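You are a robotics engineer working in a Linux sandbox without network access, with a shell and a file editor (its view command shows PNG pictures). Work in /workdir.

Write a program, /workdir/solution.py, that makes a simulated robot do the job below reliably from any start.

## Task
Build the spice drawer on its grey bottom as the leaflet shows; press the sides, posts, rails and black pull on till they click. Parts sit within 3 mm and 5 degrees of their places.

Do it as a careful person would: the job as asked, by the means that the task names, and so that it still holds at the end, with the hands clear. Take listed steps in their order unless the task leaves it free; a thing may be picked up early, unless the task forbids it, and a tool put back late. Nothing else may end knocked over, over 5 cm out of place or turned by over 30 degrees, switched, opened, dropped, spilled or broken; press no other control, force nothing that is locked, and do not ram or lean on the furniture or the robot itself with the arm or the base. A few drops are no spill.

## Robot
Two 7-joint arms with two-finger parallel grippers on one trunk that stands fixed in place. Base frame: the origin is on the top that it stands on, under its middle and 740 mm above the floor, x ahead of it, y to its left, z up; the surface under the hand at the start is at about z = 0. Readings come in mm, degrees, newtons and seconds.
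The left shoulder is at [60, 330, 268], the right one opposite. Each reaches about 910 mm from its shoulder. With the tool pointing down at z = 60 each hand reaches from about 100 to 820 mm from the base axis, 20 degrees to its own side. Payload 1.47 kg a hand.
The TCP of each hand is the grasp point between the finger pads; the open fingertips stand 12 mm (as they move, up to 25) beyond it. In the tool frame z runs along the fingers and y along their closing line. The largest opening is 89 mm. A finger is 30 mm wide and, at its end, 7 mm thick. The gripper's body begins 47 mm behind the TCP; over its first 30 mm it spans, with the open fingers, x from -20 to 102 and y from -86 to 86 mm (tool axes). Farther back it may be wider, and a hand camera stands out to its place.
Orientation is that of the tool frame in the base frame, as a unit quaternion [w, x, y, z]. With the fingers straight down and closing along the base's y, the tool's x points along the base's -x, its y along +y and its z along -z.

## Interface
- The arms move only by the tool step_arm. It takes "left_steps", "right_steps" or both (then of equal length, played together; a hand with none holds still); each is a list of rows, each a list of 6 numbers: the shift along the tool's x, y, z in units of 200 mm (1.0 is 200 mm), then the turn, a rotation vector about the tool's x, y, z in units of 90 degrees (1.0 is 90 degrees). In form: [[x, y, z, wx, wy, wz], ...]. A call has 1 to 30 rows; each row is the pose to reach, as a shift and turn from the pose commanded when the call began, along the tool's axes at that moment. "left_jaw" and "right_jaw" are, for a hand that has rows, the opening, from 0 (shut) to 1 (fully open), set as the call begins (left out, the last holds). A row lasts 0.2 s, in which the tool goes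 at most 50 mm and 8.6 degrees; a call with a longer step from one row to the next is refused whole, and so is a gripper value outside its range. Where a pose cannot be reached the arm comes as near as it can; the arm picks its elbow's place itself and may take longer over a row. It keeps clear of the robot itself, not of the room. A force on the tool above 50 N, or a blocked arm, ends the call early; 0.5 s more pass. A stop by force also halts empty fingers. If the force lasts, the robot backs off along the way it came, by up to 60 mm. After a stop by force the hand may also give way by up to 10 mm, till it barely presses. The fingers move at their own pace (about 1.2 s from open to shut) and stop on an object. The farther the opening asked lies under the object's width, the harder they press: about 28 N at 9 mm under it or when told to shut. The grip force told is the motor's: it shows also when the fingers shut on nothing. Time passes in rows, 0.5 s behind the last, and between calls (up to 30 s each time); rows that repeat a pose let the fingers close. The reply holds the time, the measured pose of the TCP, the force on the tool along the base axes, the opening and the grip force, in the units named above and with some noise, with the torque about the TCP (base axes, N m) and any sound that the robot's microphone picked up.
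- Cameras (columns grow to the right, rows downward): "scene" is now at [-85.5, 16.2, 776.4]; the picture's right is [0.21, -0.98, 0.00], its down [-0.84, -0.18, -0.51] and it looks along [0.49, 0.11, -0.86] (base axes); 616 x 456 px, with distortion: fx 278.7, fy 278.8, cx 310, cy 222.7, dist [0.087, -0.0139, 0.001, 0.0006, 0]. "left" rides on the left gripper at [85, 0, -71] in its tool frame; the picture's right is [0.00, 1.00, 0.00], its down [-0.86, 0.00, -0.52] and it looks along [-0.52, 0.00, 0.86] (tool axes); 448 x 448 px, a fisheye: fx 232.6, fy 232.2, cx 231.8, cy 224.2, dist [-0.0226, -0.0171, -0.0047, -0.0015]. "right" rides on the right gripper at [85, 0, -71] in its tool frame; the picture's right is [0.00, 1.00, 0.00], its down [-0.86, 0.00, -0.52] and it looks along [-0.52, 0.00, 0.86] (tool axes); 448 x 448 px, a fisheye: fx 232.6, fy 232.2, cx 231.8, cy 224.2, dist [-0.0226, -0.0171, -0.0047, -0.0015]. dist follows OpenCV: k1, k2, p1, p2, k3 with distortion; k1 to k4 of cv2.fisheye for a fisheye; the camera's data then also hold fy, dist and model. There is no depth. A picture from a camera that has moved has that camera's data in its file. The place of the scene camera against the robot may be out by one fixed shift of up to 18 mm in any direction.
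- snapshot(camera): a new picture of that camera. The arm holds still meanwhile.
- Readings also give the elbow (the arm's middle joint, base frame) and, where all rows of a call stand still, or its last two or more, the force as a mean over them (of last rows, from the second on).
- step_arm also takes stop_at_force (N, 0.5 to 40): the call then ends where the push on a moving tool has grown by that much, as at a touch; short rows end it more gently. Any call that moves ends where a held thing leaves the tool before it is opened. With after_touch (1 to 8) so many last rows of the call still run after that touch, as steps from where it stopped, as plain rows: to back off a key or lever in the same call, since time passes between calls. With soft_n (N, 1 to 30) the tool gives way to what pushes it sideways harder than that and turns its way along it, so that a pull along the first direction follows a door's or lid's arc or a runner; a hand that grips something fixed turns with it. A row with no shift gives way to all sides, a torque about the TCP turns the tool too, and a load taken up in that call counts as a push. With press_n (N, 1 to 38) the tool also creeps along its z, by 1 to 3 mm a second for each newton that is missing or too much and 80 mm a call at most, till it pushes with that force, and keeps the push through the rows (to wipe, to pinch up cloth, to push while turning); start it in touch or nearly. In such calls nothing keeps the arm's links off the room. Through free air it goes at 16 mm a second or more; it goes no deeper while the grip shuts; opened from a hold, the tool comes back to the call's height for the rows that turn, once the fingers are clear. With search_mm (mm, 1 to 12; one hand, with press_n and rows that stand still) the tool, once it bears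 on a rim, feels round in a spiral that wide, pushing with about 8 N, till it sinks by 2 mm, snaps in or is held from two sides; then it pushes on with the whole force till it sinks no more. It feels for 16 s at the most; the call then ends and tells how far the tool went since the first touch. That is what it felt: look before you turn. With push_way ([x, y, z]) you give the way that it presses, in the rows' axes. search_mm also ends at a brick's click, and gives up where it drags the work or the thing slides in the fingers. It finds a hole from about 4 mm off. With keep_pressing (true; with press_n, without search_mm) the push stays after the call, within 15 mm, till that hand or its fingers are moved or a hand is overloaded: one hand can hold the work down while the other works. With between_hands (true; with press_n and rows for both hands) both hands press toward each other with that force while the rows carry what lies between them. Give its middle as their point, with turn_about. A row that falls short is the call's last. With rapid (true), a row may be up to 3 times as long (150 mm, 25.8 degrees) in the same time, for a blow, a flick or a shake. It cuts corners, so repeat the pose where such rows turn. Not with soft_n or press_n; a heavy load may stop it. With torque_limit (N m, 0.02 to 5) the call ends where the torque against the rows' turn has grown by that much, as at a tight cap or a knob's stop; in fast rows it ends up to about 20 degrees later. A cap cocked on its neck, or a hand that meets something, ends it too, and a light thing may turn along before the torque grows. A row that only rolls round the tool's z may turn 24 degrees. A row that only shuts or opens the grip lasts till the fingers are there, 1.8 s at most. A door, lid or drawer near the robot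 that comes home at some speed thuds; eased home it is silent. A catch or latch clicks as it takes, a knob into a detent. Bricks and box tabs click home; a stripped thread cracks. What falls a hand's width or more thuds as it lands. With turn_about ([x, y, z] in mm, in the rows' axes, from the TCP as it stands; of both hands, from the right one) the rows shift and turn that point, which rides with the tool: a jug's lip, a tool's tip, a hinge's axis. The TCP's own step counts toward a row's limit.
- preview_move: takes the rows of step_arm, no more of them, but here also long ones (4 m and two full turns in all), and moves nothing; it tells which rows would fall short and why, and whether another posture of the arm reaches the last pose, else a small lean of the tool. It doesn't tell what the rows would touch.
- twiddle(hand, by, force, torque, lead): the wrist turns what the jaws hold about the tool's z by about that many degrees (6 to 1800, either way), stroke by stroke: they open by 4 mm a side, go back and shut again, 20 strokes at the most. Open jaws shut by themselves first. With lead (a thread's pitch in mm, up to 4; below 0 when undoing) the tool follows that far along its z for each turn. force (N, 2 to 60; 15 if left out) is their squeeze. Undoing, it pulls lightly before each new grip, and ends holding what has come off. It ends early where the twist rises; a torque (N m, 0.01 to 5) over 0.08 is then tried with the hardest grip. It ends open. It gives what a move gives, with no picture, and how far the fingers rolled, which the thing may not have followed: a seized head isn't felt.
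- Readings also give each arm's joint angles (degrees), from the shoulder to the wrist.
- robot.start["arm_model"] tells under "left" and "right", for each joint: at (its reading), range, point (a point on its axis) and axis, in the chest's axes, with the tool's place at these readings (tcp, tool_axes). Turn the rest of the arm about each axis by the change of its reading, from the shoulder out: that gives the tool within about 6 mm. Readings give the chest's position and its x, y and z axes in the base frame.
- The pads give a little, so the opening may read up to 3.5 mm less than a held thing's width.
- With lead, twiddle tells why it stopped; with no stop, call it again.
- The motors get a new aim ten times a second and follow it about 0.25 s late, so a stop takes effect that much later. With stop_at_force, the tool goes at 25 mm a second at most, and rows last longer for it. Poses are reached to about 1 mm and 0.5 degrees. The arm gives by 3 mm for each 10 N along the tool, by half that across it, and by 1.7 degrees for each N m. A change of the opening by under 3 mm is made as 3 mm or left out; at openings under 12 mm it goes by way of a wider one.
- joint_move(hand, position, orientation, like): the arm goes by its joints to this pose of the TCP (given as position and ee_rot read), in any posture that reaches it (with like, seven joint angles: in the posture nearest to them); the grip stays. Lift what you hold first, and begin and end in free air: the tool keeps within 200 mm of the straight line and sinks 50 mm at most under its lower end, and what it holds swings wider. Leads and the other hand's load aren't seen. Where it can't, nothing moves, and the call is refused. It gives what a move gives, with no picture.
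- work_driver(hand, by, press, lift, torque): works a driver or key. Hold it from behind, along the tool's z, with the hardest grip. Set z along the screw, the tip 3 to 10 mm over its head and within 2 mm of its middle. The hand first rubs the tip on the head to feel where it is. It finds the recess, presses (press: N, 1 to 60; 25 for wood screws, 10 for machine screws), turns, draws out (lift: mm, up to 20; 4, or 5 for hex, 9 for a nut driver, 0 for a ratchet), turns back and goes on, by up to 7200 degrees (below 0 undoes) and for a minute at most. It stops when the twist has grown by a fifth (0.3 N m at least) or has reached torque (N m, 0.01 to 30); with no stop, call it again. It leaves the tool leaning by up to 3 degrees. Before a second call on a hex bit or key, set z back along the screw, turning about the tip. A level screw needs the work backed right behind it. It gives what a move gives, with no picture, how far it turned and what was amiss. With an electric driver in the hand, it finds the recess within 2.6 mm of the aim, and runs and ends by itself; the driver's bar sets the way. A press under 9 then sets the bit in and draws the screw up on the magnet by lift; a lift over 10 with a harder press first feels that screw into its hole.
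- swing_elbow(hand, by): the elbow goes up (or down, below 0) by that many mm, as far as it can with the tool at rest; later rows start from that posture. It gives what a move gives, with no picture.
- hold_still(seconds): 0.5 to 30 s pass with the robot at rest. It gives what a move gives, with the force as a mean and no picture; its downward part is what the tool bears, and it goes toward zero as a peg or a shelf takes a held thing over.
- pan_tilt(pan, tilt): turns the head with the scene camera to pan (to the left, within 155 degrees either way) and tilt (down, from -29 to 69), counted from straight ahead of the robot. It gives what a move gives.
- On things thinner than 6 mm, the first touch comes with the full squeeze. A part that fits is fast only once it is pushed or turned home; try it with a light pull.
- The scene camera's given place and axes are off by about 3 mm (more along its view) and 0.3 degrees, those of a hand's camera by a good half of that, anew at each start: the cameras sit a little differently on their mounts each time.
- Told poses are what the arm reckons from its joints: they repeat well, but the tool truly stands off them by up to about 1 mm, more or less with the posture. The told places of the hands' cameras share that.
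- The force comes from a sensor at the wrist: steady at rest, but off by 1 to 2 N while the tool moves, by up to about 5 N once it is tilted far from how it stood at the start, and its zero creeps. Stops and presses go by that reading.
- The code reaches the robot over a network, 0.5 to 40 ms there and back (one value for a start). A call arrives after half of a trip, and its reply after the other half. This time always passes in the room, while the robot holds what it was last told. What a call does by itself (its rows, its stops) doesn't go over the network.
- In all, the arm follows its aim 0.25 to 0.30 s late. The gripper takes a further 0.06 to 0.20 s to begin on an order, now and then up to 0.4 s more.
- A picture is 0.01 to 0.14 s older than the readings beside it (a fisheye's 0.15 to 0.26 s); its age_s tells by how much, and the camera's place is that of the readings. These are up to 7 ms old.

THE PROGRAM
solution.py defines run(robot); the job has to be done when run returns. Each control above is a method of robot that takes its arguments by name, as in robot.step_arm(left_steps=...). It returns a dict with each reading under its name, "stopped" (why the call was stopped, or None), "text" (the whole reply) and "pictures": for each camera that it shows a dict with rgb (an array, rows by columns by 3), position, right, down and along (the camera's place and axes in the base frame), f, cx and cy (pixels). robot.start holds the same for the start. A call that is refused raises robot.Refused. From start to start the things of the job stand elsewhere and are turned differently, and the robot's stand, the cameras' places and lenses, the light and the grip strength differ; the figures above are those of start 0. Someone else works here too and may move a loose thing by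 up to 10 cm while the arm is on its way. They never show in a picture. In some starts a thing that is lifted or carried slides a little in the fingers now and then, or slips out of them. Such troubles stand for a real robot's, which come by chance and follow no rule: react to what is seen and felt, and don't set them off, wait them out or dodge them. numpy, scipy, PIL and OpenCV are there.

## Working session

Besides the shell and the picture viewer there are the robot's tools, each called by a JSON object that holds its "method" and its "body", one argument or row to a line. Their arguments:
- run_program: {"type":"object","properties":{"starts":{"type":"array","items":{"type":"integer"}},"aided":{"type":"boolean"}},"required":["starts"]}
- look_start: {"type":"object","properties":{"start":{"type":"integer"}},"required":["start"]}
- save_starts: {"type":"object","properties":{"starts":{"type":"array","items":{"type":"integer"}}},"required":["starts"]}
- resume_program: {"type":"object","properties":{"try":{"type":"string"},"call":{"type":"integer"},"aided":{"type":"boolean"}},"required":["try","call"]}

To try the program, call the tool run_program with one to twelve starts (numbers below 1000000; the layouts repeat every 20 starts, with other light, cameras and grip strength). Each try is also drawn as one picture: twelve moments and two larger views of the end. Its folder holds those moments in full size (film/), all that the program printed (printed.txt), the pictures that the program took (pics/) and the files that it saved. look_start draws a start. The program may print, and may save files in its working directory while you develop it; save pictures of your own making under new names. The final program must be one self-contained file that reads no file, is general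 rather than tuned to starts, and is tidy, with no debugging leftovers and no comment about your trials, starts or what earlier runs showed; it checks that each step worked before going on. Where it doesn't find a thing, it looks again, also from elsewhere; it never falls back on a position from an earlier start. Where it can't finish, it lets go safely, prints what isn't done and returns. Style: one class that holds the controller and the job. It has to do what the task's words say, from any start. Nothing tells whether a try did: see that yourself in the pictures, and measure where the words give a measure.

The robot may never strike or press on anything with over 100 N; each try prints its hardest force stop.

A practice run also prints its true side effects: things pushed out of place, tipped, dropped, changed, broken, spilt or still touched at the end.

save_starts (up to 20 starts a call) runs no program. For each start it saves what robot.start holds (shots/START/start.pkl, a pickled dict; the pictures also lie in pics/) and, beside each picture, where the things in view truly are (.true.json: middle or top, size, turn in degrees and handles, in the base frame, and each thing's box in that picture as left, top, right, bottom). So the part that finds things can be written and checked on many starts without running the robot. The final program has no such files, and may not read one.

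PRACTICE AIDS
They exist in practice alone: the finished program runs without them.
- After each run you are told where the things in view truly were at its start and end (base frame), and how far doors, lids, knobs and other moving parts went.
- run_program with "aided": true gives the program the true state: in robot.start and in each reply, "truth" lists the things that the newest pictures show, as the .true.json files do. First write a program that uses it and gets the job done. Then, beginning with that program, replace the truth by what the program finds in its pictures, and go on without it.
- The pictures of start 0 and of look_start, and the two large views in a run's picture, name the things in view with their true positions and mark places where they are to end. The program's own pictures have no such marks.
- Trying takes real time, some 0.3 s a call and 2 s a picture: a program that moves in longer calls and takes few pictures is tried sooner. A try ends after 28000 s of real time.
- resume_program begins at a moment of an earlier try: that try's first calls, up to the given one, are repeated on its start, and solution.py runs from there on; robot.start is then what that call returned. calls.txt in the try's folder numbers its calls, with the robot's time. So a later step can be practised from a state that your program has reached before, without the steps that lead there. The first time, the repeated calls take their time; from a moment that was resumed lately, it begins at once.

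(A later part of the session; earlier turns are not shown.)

View /workdir/v/a.png

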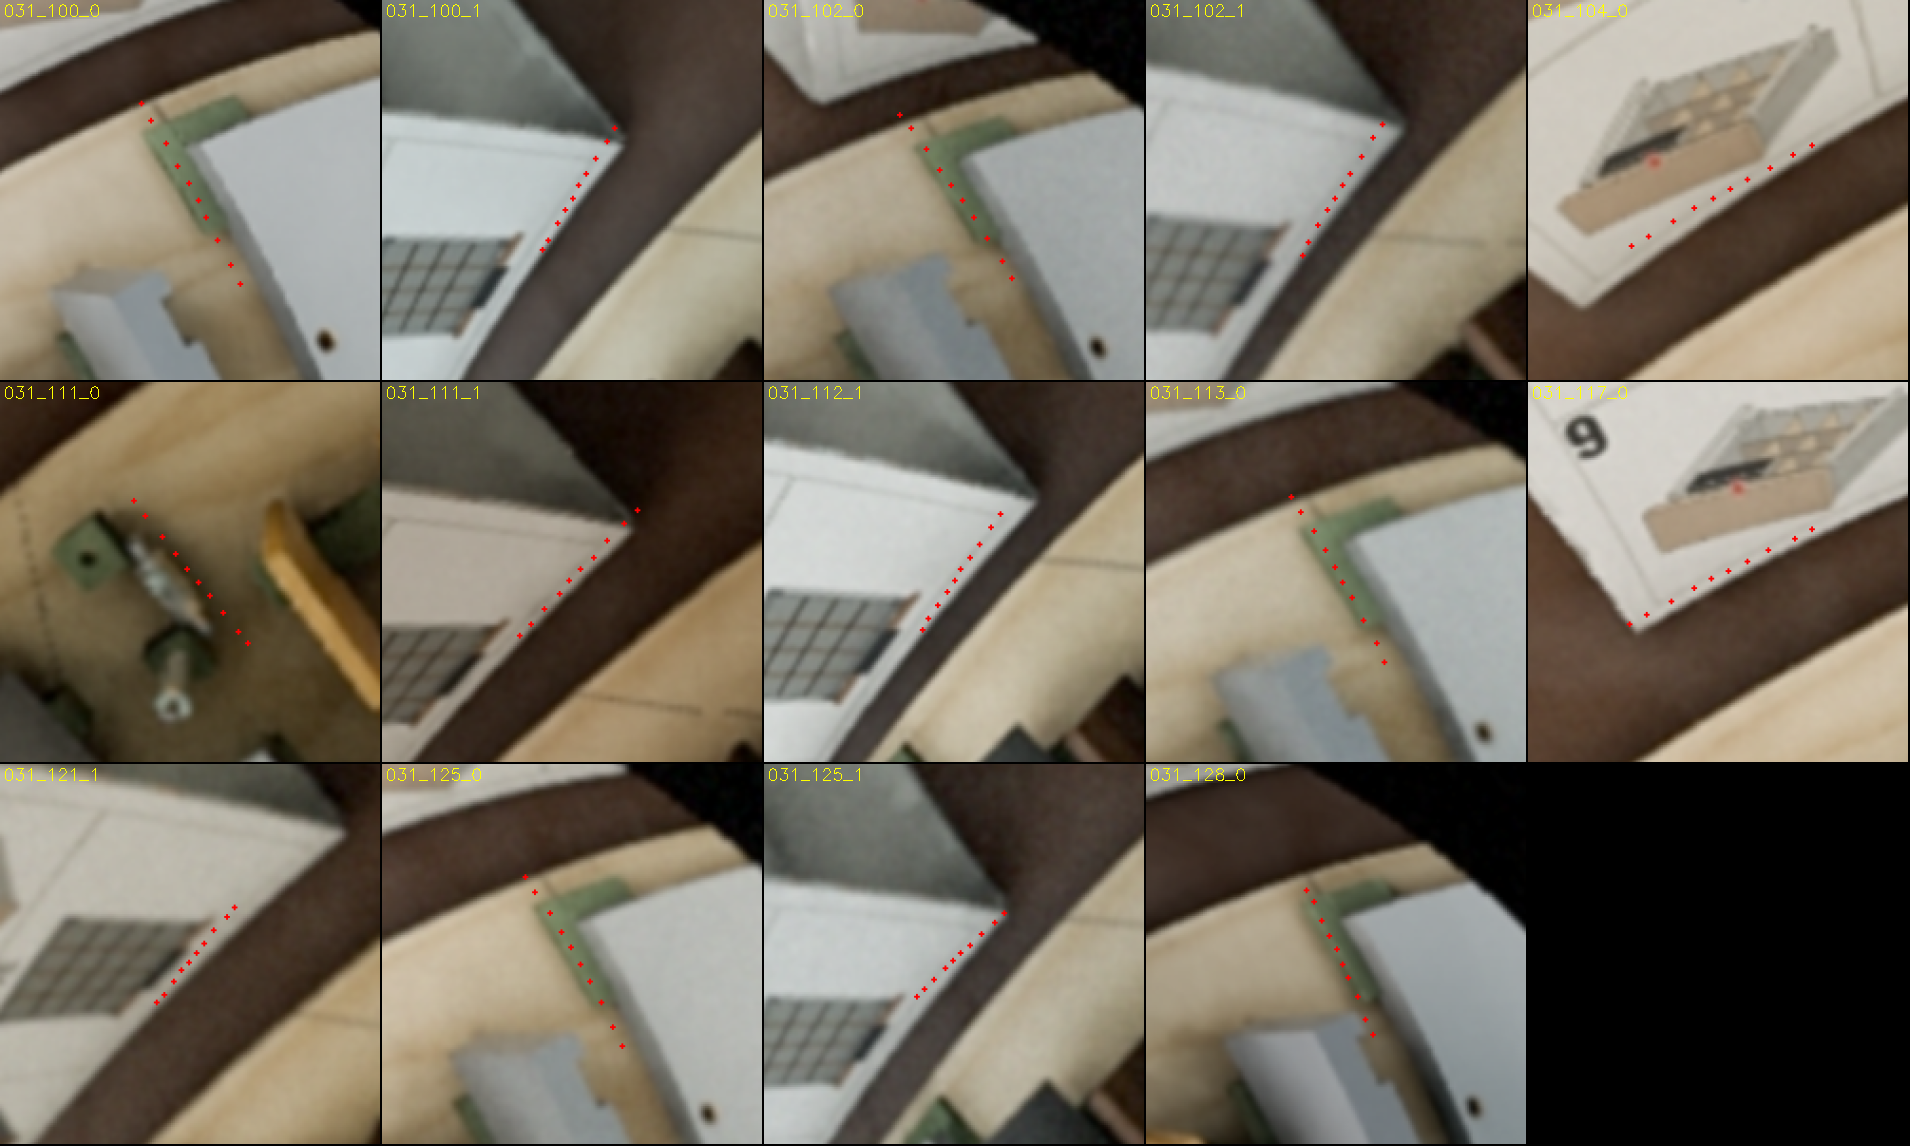

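```bash
cd /workdir; ls; ls dev data; wc -l dev/sol.py dev/search.py dev/rec.py; sed -n 1,420p dev/sol.py
```

```text
data
dev
pics
runs
shots
solution.py
start0
v
data:
031_start100.pkl
031_start102.pkl
031_start104.pkl
031_start111.pkl
031_start112.pkl
031_start113.pkl
031_start117.pkl
031_start121.pkl
031_start125.pkl
031_start128.pkl
032_start100.pkl
032_start102.pkl
032_start104.pkl
032_start111.pkl
032_start112.pkl
032_start113.pkl
032_start117.pkl

dev:
aided.py
aided2.py
aided3.py
ba.py
base.py
bench.py
c1.py
c2.py
cal0.npy
cam.py
cases.py
data.py
drops.py
e1.py
e2.py
e3.py
e4.py
e5.py
e6.py
ex.sh
g1.py
k1.py
kin.py
lg.sh
log.sh
ov.sh
pics.py
pr.py
rec.py
rect.py
replay.py
s1.py
s2.py
scene.py
search.py
show.py
sol.py
sol_v1.py
sol_v2.py
sol_v3.py
sol_v4.py
sol_v5.py
state.pkl
state.py
sv.py
t1.py
t2.py
t3.py
t4.py
t5.py
t6.py
t7.py
t8.py
views.py
vis.py
x1.py
x2.py
x3.py
x4.py
x5.py
  816 dev/sol.py
  175 dev/search.py
   90 dev/rec.py
 1081 total
"""Builds the spice drawer from its kit, in the leaflet's order.

Parts are found by fitting their outlines to the hand cameras' pictures, and go in by feel.
Lengths are in mm, angles in degrees, forces in N. A part's frame sits in the middle of its top
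face with x along it; the drawer's frame is that of its bottom, x to the back and y to the left.
"""
import itertools
import math
import re
from collections import namedtuple
from types import SimpleNamespace as Record

import cv2
import numpy as np
from numpy.linalg import inv, norm
from scipy.optimize import least_squares
from scipy.spatial.transform import Rotation


def pose(x=0.0, y=0.0, z=0.0, roll=0.0, pitch=0.0, yaw=0.0):
    T = np.eye(4)
    T[:3, :3] = Rotation.from_euler('xyz', [roll, pitch, yaw], degrees=True).as_matrix()
    T[:3, 3] = x, y, z
    return T


def figures(T):
    """The six numbers that pose() takes."""
    return np.r_[T[:3, 3], Rotation.from_matrix(T[:3, :3]).as_euler('xyz', degrees=True)]


def moved(T, points):
    return points @ T[:3, :3].T + T[:3, 3]


def raised(T, by):
    return pose(z=by) @ T


def at_height(T, z):
    return raised(T, z - T[2, 3])


def turned(T, yaw):
    """T turned about the vertical through its own origin."""
    return pose(*T[:3, 3], yaw=yaw) @ pose(*-T[:3, 3]) @ T


def levelled(T):
    return pose(*figures(T) * [1, 1, 1, 0, 0, 1])


def line(A, B, step=49.0, turn=8.5):
    """Poses from A to B, at most step and turn apart."""
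    spin = Rotation.from_matrix(A[:3, :3].T @ B[:3, :3]).as_rotvec()
    count = max(1, math.ceil(max(norm(B[:3, 3] - A[:3, 3]) / step, np.degrees(norm(spin)) / turn)))
    poses = []
    for share in np.arange(1, count + 1) / count:
        T = A + (B - A) * share
        T[:3, :3] = A[:3, :3] @ Rotation.from_rotvec(spin * share).as_matrix()
        poses.append(T)
    return poses


def stroke(a, b):
    """An edge, cut into short strokes of seven points each."""
    a, b = np.array(a, float), np.array(b, float)
    length = norm(b - a)
    trim = (b - a) * min(1 / length, 0.25)
    return np.linspace(a + trim, b - trim, 7 * math.ceil(length / 10)).reshape(-1, 7, 3)


def board(x0, x1, y0, y1, z=0.0, grooves=(), depth=0.0, height=0.0):
    """The edges of a board's top face and of the upright grooves (from, to) in its y0 face."""
    cuts = [c for a, b in grooves for c in ((a, y0, z), (a, y0 + depth, z), (b, y0 + depth, z), (b, y0, z))]
    corners = [(x0, y0, z)] + cuts + [(x1, y0, z), (x1, y1, z), (x0, y1, z)]
    uprights = [stroke((x, y0, z), (x, y0, z - height)) for groove in grooves for x in groove if height]
    return [stroke(a, b) for a, b in zip(corners, corners[1:] + corners[:1])] + uprights


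def ring(x, y, z, radius):
    angle = np.linspace(0, 2 * np.pi, 56, endpoint=False).reshape(8, 7)
    return [np.stack([x + radius * np.cos(angle), y + radius * np.sin(angle), z + 0 * angle], -1)]


def shape(edges, *boxes, mirror=1):
    """Edges to look for, and boxes (x0, x1, y0, y1, z0, z1) that hide what lies behind them."""
    flip = np.array([1, mirror, 1])
    return Record(strokes=np.concatenate(edges) * flip, boxes=np.sort(np.reshape(boxes, (-1, 3, 2)) * flip[:, None]))


SLOTS = [(x - 3.3, x + 3.3) for x in (-58.5, 0, 58.5)]
BOTTOM = shape(board(-130, 130, -131, 131) + [r for x in (-90, 60) for y in (-124, 124) for r in ring(x, y, 0, 3.2)],
               (-130, 130, -131, 131, -16, 0))
LEFT_SIDE, RIGHT_SIDE = (
    shape(board(-130, 130, -7, 7, 0, [(-121.2, -112.8), (111.7, 124.3)], 4) + ring(-85, 0, 0, 2.6) + ring(85, 0, 0, 2.6),
          (-130, 130, -7, 7, -56, 0), mirror=m) for m in (1, -1))
BACK = shape(board(-120.5, 120.5, -6, 6, 0, SLOTS, 3, 40), (-120.5, 120.5, -6, 6, -56, 0))
FRONT = shape(board(-145, -60.5, -9, 9) + board(60.5, 145, -9, 9) + [stroke((-60, y, -2.5), (60, y, -2.5)) for y in (-9, 9)]
              + board(-120.5, 120.5, -26.7, -19.1, -39, SLOTS, 3, 40),
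              (-145, 145, -9, 9, -103, -2.5), (-145, -60.5, -9, 9, -3, 0), (60.5, 145, -9, 9, -3, 0),
              (-120.5, 120.5, -26.7, -19.1, -95, -39))
OAK = shape([e for a, b in ((-115, -59.4), (-52.6, -3.4), (3.4, 52.6), (59.4, 115)) for e in board(a, b, -3, 3)],
            (-115, 115, -3, 3, -45, 0))
WALNUT = shape(board(-116.5, 116.5, -3, 3), (-116.5, 116.5, -3, 3, -45, 0))
POST = shape(ring(0, 0, 0, 2.25) + ring(0, 0, -7, 5) + [stroke((0, y, -8), (0, y, -32)) for y in (-5, 5)],
             (-3.5, 3.5, -3.5, 3.5, -32, -7))
RAIL = shape(board(-105, 105, -6, 6), (-105, 105, -6, 6, -13, 0))
PULL = shape(board(-60, 60, -19, 19), (-60, 60, -19, 19, -14.5, 0))

BOTTOM_TOP = 31.0
DOWN = pose(roll=180)
SIGN = {'left': 1, 'right': -1}
OTHER = {'left': 'right', 'right': 'left'}
SHOULDER = {hand: np.array([60, 330 * sign]) for hand, sign in SIGN.items()}
FULL_OPENING = 89.0
FINGERTIPS = 24.5
PAD_MIDDLE = 12.0
TRAVEL_HEIGHT = 185.0
USUAL_MISS = np.array([0.6, 0.6, 0.6, 0.3, 0.3, 0.3])
ENDS = np.array([-1, 1])
ZIGZAG = [(0, y) for y in (0.8, 1.6, 0.4, -0.6, -1.4, -2.2, -1, 0, 1, 2, 2.8, 1.6, 0.4, -0.8, -2, -3, -1.5, 0, 1.5)]
LENGTHWISE = [(x, 0) for x in (0.6, -0.6, 1.2, -1.2, 0.3, -0.3, 1.8, -1.8, 0.9, -0.9, 2.4, -2.4)]
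RINGS = [(0, 0)] + [(r * math.cos(a), r * math.sin(a)) for r, n in ((1.4, 6), (2.7, 10)) for a in np.arange(n) * 2 * np.pi / n]

SLANTS = np.array([(0, 0), (-0.2, 0), (0.2, 0), (-0.1, -0.08), (0.1, 0.08)])

Gate = namedtuple('Gate', 'height edge half rubs short', defaults=[0, 0, RINGS, 0])


def leaflet():
    """The parts in the order in which they go in.

    rack and seat are a part's places in the kit and in the drawer, both in the drawer's frame; grasp is
    the TCP's x and z on it; guides are the parts that it goes into; clicks are the x at which it is pressed on.
    At a gate it has to find its way into something: it is then height over its seat, and its leading edge,
    at z = edge, reaches half to either side. rubs are the offsets at which the way in is felt for, and short
    is how far one end can keep off its wall.
    """
    parts = []

    def add(name, form, hand, rack, seat, width, grasp, gates, guides, clicks=()):
        parts.append(Record(name=name, shape=form, hand=hand, rack=pose(*rack), seat=seat, width=width, grasp=grasp,
                            gates=gates, guides=guides, clicks=clicks, home=None, place=None, done=False))

    add('left side', LEFT_SIDE, 'left', (-18, 190, 52), pose(0, 124, 56), 14, (0, 0), [Gate(9.5)], ('bottom',), [0, 130, -45, 45])
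    add('right side', RIGHT_SIDE, 'right', (-18, -190, 52), pose(0, -124, 56), 14, (0, 0), [Gate(9.5)], ('bottom',), [0, 130, -45, 45])
    add('back', BACK, 'right', (-18, -352, 40), pose(118, 0, 56, yaw=-90), 12, (0, -10), [Gate(56, -56, 120, ZIGZAG, 1.1)], ('side',))
    add('front', FRONT, 'left', (-18, 438, 91), pose(-139.9, 0, 95, yaw=90), 18, (0, -10), [Gate(56, -95, 120, ZIGZAG, 1.1)], ('side',))
    for n in range(3):
        add(f'oak divider {n + 1}', OAK, 'left', (-18, 232 + 40 * n, 29), pose(-0.4, 58.5 * (n - 1), 45),
            6, (0, -8), [Gate(56, -45, 114, ZIGZAG, 0.9)], ('back', 'front'))
    for n in range(3):
        add(f'walnut divider {n + 1}', WALNUT, 'right', (-18, -232 - 40 * n, 29), pose(55.6 - 56 * n, 0, 45, yaw=-90),
            6, (29, -8), [Gate(56, -45, 116, [(0, 0)] * 5, 3), Gate(45, -45, 58.5, LENGTHWISE), Gate(22.5, -22.5, 58.5, ZIGZAG)], ('oak', 'side'))
    for n, (hand, x, y) in enumerate((('right', 32, -405), ('right', 87, -405), ('left', 72, 365), ('left', 117, 365))):
        add(f'post {n + 1}', POST, hand, (x, y, 28), pose(170 * (n % 2) - 85, 124 * SIGN[hand], 88),
            10, (0, 0), [Gate(8)], (f'{hand} side',), [0])
    for hand, y in (('left', 363), ('right', -452)):
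        add(f'{hand} rail', RAIL, hand, (-68, y, 9), pose(0, 124 * SIGN[hand], 94),
            12, (0, 4), [Gate(7)], (f'{hand} side',), [0])
    add('pull', PULL, 'right', (-88, -403, 8.3), pose(-146.9, 0, 95, yaw=-90), 38, (0, 4),
        [Gate(14.5, rubs=RINGS[:1] + LENGTHWISE[:4] + RINGS[1:])], ('front',), [0])
    return parts


def project(view, points, eye=None):
    eye = view.eye if eye is None else eye
    q = (points - eye[:3, 3]) @ eye[:3, :3]
    radius = np.hypot(q[..., 0], q[..., 1]) + 1e-9
    angle = np.arctan2(radius, q[..., 2])
    bent = angle * np.polyval(view.lens, np.minimum(angle, 1.2) ** 2)
    return q[..., :2] * (bent / radius)[..., None] * view.focal + view.centre


def in_sight(view, points, solids):
    """Which points lie in the picture with neither the gripper nor one of the solids before them."""
    uv = project(view, points)
    size = view.image.shape[0]
    free = (norm(uv - view.centre, axis=-1) < 0.482 * size) & (uv[..., 1] < 0.78 * size) & (uv[..., 0] < size - 5)
    for T, boxes in solids + [view.fingers]:
        start = moved(inv(T), points)[..., None, :]
        way = moved(inv(T), view.eye[:3, 3]) - start + 1e-9
        a, b = (boxes[..., 0] + 0.9 - start) / way, (boxes[..., 1] - 0.9 - start) / way
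        enter, leave = np.minimum(a, b).max(-1), np.maximum(a, b).min(-1)
        free &= ~((enter < leave) & (leave > 0) & (enter < 1)).any(-1)
    return free


def colours(view, uv):
    flat = uv.reshape(-1, uv.shape[-2], 2).astype(np.float32)
    return cv2.remap(view.image, flat, None, cv2.INTER_CUBIC).reshape(*uv.shape[:-1], 3)


def sureness(slope, colour):
    """How surely a change of colour per pixel is an edge, from 0 to 1."""
    return slope ** 2 / (slope ** 2 + (2.5 + 0.025 * colour.mean(-1)) ** 2)


def edges_near(view, strokes, reach):
    """For each stroke: its pixel and normal, and the offsets and weights of the edges along that normal."""
    uv = project(view, strokes)
    along = np.gradient(uv, axis=1)
    normal = along[..., ::-1] * [1, -1] / (norm(along, axis=-1, keepdims=True) + 1e-9)
    steps = np.arange(-2 * reach - 2, 2 * reach + 3) / 2
    profile = colours(view, uv[:, :, None] + normal[:, :, None] * steps[:, None]).mean(1)
    slope = norm(profile[:, 2:] - profile[:, :-2], axis=-1)
    a, b, c = slope[:, :-2], slope[:, 1:-1], slope[:, 2:]
    peak = (b > a) & (b >= c)
    offset = steps[2:-2] + np.where(peak, (c - a) / (4 * (2 * b - a - c) + 1e-9), 0)
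    return uv[:, 3], normal[:, 3], offset, peak * sureness(b, profile[:, 2:-2])


def fit(view, strokes, T, span, slack, solids):
    """The pose near T that lays the strokes on the picture's edges, and the share of them that are there.

    For each of the six figures of a pose, span is how far to search and slack how far it is apt to be off.
    """
    slack = np.array(slack) + 1e-9
    strokes = strokes[in_sight(view, moved(T, strokes[:, ::3]), solids).all(1)]
    if len(strokes) < 5:
        return Record(pose=T, score=0.0)

    def rates(q, normal):
        uv = [project(view, moved(T @ pose(*q + d), strokes[:, 3])) for d in np.eye(7, 6) / 10]
        return 10 * ((uv[:6] - uv[6]) * normal).sum(-1).T

    q = np.zeros(6)
    if any(span):
        J = rates(q, edges_near(view, moved(T, strokes), 1)[1])
        reach = int(min(45, np.abs(J * span).sum(1).max() + 3))
        offset, weight = edges_near(view, moved(T, strokes), reach)[2:]
        bins = np.arange(-2 * reach, 2 * reach + 1) / 2
        counts = np.minimum(np.ceil(np.percentile(np.abs(J), 97, axis=0) * span), 18).astype(int)
        grid = np.array(list(itertools.product(*[np.linspace(-s, s, 2 * n + 1) if n else [0] for s, n in zip(span, counts)])))
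        total = -0.5 * ((grid / slack) ** 2).sum(1)
        for j, o, w in zip(J, offset, weight):
            total += np.interp(grid @ j, bins, (w * np.exp(-(bins[:, None] - o) ** 2 / 1.6)).max(1), 0, 0)
        q = grid[total.argmax()]
    for width in (1.2, 0.8, 0.6, 0.5):
        uv, normal, offset, weight = edges_near(view, moved(T @ pose(*q), strokes), 3)
        best = np.arange(len(uv)), (weight * np.exp(-offset ** 2 / 3)).argmax(1)
        offset, weight = offset[best], weight[best]
        J, step = rates(q, normal) * slack, np.zeros(6)
        for _ in range(4):
            trust = weight / (1 + ((offset - J @ step) / width) ** 2) ** 2 / 0.5 ** 2
            step = np.linalg.solve((J.T * trust) @ J + np.eye(6), (J.T * trust) @ offset - q / slack)
        q = q + step * slack
    hits = weight * np.exp(-(offset - J @ step) ** 2 / 1.5)
    return Record(pose=T @ pose(*q), score=hits.mean(), hits=hits, strokes=strokes, trust=trust, normal=normal,
                  seen=uv + normal * offset[:, None])


def sweep(view, form, T, reach, yaws, cell):
    """Level poses within reach of T at which the picture shows something like the form's top, best first."""
    strokes = form.strokes[np.abs(form.strokes[..., 2]).max(1) < 3]
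    inner = int(reach / cell)
    outer = inner + int(norm(strokes, axis=-1).max() / cell) + 2
    x, y = np.mgrid[-outer:outer + 1, -outer:outer + 1] * cell
    plane = np.stack([x, y, 0 * x], -1) + T[:3, 3]
    flat = cv2.GaussianBlur(colours(view, project(view, plane)), (0, 0), 0.8)
    free = in_sight(view, plane, [])
    dx, dy = np.gradient(flat, axis=(0, 1))
    maps = [free * sureness(0.6 * norm(dx * math.sin(a) - dy * math.cos(a), axis=-1), flat) for a in np.arange(12) * np.pi / 12]
    found = []
    for yaw in yaws:
        turn = turned(T, yaw)[:3, :3]
        total = 0
        for points in strokes @ turn.T:
            way = points[-1] - points[0]
            i, j = np.rint(points[3, :2] / cell).astype(int) + outer - inner
            total = total + maps[round(math.atan2(way[1], way[0]) * 12 / np.pi) % 12][i:i + 2 * inner + 1, j:j + 2 * inner + 1]
        for i, j in np.argwhere((total == cv2.dilate(total, np.ones((5, 5)))) & (total > 0.8 * total.max())):
            found.append((total[i, j], pose((i - inner) * cell, (j - inner) * cell) @ turned(T, yaw)))
    return [T for _, T in sorted(found, key=lambda item: -item[0])[:8]]


class DrawerBuilder:
    """Drives the two arms and builds the drawer. A step that cannot be done raises RuntimeError."""

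    def __init__(self, robot):
        self.robot = robot
        self.reply = robot.start
        self.aim = {}
        self.mount = {hand: np.eye(4) for hand in SIGN}
        self.sightings = {hand: [] for hand in SIGN}
        self.parts = leaflet()
        self.drawer = {}
        self.held = None
        self.rest = dict.fromkeys(SIGN, 0)
        self.heard = []

    # Moving

    def tool(self, hand):
        T = pose(*self.reply[f'{hand}_position'])
        T[:3, :3] = Rotation.from_quat(np.roll(self.reply[f'{hand}_ee_rot'], -1)).as_matrix()
        return T

    def settle(self, hand):
        """With the tool at rest in free air: takes its aim to be where it is, but for half of a small miss."""
        miss = figures(inv(self.aim[hand]) @ self.tool(hand))
        self.aim[hand] = self.aim[hand] @ pose(*miss - miss.clip(-USUAL_MISS, USUAL_MISS) / 2)

    def load(self, hand):
        """Force and torque on the tool, less what they were at rest."""
        force = self.reply.get(f'{hand}_mean force', self.reply[f'{hand}_force'])
        return np.r_[force, self.reply[f'{hand}_torque']] - self.rest[hand]

    def tare(self, hand):
        self.rest[hand] = self.rest[hand] + self.load(hand)

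    def take(self, reply):
        self.reply = reply
        self.heard += re.findall('snap|pop', str(reply.get('heard', '')))

    def joints(self):
        """How many joints are closed: they snap as they close and pop as they spring open."""
        return self.heard.count('snap') - self.heard.count('pop')

    def play(self, paths, jaws=None, **options):
        """Takes each hand along its poses; tells whether the way was gone to its end."""
        length = max(map(len, paths.values()))
        for start in range(0, length, 30):
            call = {f'{hand}_jaw': min(1.0, opening / FULL_OPENING) for hand, opening in (jaws or {}).items()}
            for hand, path in paths.items():
                poses = (path + path[-1:] * length)[start:min(start + 30, length)]
                steps = [inv(self.aim[hand]) @ T for T in poses]
                call[f'{hand}_steps'] = [np.r_[T[:3, 3] / 200, Rotation.from_matrix(T[:3, :3]).as_rotvec(degrees=True) / 90].tolist()
                                         for T in steps]
                self.aim[hand] = poses[-1]
            self.take(self.robot.step_arm(**call, **options))
            if self.reply['stopped']:
                self.aim.update({hand: self.tool(hand) for hand in paths})
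                return False
        return 'out of reach' not in self.reply['text']

    def route(self, hand, *goals, step=49.0, turn=8.5, hold=0):
        ends = (self.aim[hand],) + goals
        return [T for A, B in zip(ends, goals) for T in line(A, B, step, turn)] + [ends[-1]] * hold

    def go(self, hand, *goals, step=49.0, turn=8.5, hold=0, **options):
        return self.play({hand: self.route(hand, *goals, step=step, turn=turn, hold=hold)}, **options)

    def set_jaw(self, hand, opening):
        self.go(hand, hold=1, jaws={hand: opening})

    def unwind(self, hand, T):
        """Brings the arm to T in its plain posture, elbow up."""
        way = T[:2, 3] - SHOULDER[hand]
        azimuth = math.degrees(math.atan2(-SIGN[hand] * way[1], way[0]))
        roll = azimuth + SIGN[hand] * math.degrees(math.atan2(T[1, 0], T[0, 0]))
        self.take(self.robot.joint_move(hand=hand, position=T[:3, 3].tolist(), like=[azimuth, -25, 0, 140, 0, 65, roll],
                                        orientation=np.roll(Rotation.from_matrix(T[:3, :3]).as_quat(), 1).tolist()))
        self.aim[hand] = self.tool(hand) if self.reply['stopped'] else T

    def parking(self, hand):
        middle = self.drawer[hand][1, 3] if self.drawer else 0
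        return pose(340, SIGN[hand] * max(420, SIGN[hand] * middle + 380), 280) @ DOWN

    def way_home(self, hand):
        return self.route(hand, at_height(self.aim[hand], max(TRAVEL_HEIGHT, self.aim[hand][2, 3])), self.parking(hand))

    def straighten(self, hand):
        """Undoes the twist that the upper arm gathers as it works."""
        if abs(self.reply[f'{hand}_joint angles'][2]) > 45:
            self.play({hand: self.way_home(hand)})
            self.unwind(hand, self.parking(hand))

    def travel(self, hand, T, opening=None, height=TRAVEL_HEIGHT):
        """Goes up to height, over and down to T, while the other hand gets out of the way."""
        other = OTHER[hand]
        if abs(self.aim[other][1, 3] - T[1, 3]) < 250 or self.aim[other][2, 3] < 100:
            self.play({other: self.way_home(other)})
        over = at_height(T, max(height, T[2, 3]))
        paths = {hand: self.route(hand, at_height(self.aim[hand], max(height, self.aim[hand][2, 3])), over, T, hold=2)}
        if norm(self.aim[other][:3, 3] - self.parking(other)[:3, 3]) > 30:
            paths[other] = self.way_home(other)
        if not self.play(paths, None if opening is None else {hand: opening}):
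            if self.held and not self.holding(self.held):
                return
            self.unwind(hand, raised(over, 50))
            if not self.go(hand, T, hold=2):
                raise RuntimeError(f'the {hand} hand cannot get to its place')
        self.settle(hand)

    # Seeing

    def look(self, hand):
        picture = self.robot.snapshot(camera=hand)['pictures'][hand]
        eye = pose(*picture['position'])
        eye[:3, :3] = Rotation.from_matrix(np.transpose([picture[k] for k in ('right', 'down', 'along')])).as_matrix()
        pad = self.reply[f'{hand}_width'] / 2
        fingers = [(-x, x, side * (pad + 0.3), side * y, z0, z1) for side in (1, -1)
                   for x, y, z0, z1 in ((17, pad + 10, -40, 26), (19, pad + 19, -47, 8), (21, 86, -60, -22))]
        return Record(hand=hand, image=cv2.GaussianBlur(np.float32(picture['rgb']), (0, 0), 0.6), told=eye, eye=eye @ self.mount[hand],
                      focal=np.array([picture['f'], picture['fy']]), centre=np.array([picture['cx'], picture['cy']]),
                      lens=np.r_[picture['dist'][::-1], 1], tool=self.tool(hand),
                      fingers=(self.tool(hand), np.sort(np.reshape(fingers, (-1, 3, 2)))))

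    def solids(self, view, but=None):
        """Where the parts are, as far as they can hide something."""
        def place(part):
            if part is self.held:
                return view.tool @ inv(part.grip)
            return self.drawer[view.hand] @ part.seat if part.done else part.place

        return [(place(part), part.shape.boxes) for part in self.parts if part is not but]

    def find_bottom(self):
        for hand, x, y in (('left', 330, 100), ('right', 330, -130), ('left', 330, 330), ('left', 440, 60), ('right', 330, -360)):
            self.travel(hand, pose(x, y, 270) @ DOWN, FULL_OPENING)
            view = self.look(hand)
            fits = [fit(view, BOTTOM.strokes, T, (5, 5, 0, 0, 0, 2), (8, 8, 4, 0.3, 0.3, 3), [])
                    for T in sweep(view, BOTTOM, pose(x + 20, y, BOTTOM_TOP), 240, range(-30, 31, 3), 3.0)]
            best = max(fits, key=lambda f: f.score)
            if best.score > 0.82 and len(best.strokes) > 0.6 * len(BOTTOM.strokes):
                self.drawer = dict.fromkeys(SIGN, at_height(levelled(best.pose), BOTTOM_TOP))
                return
        raise RuntimeError('the grey bottom is not to be seen')
```

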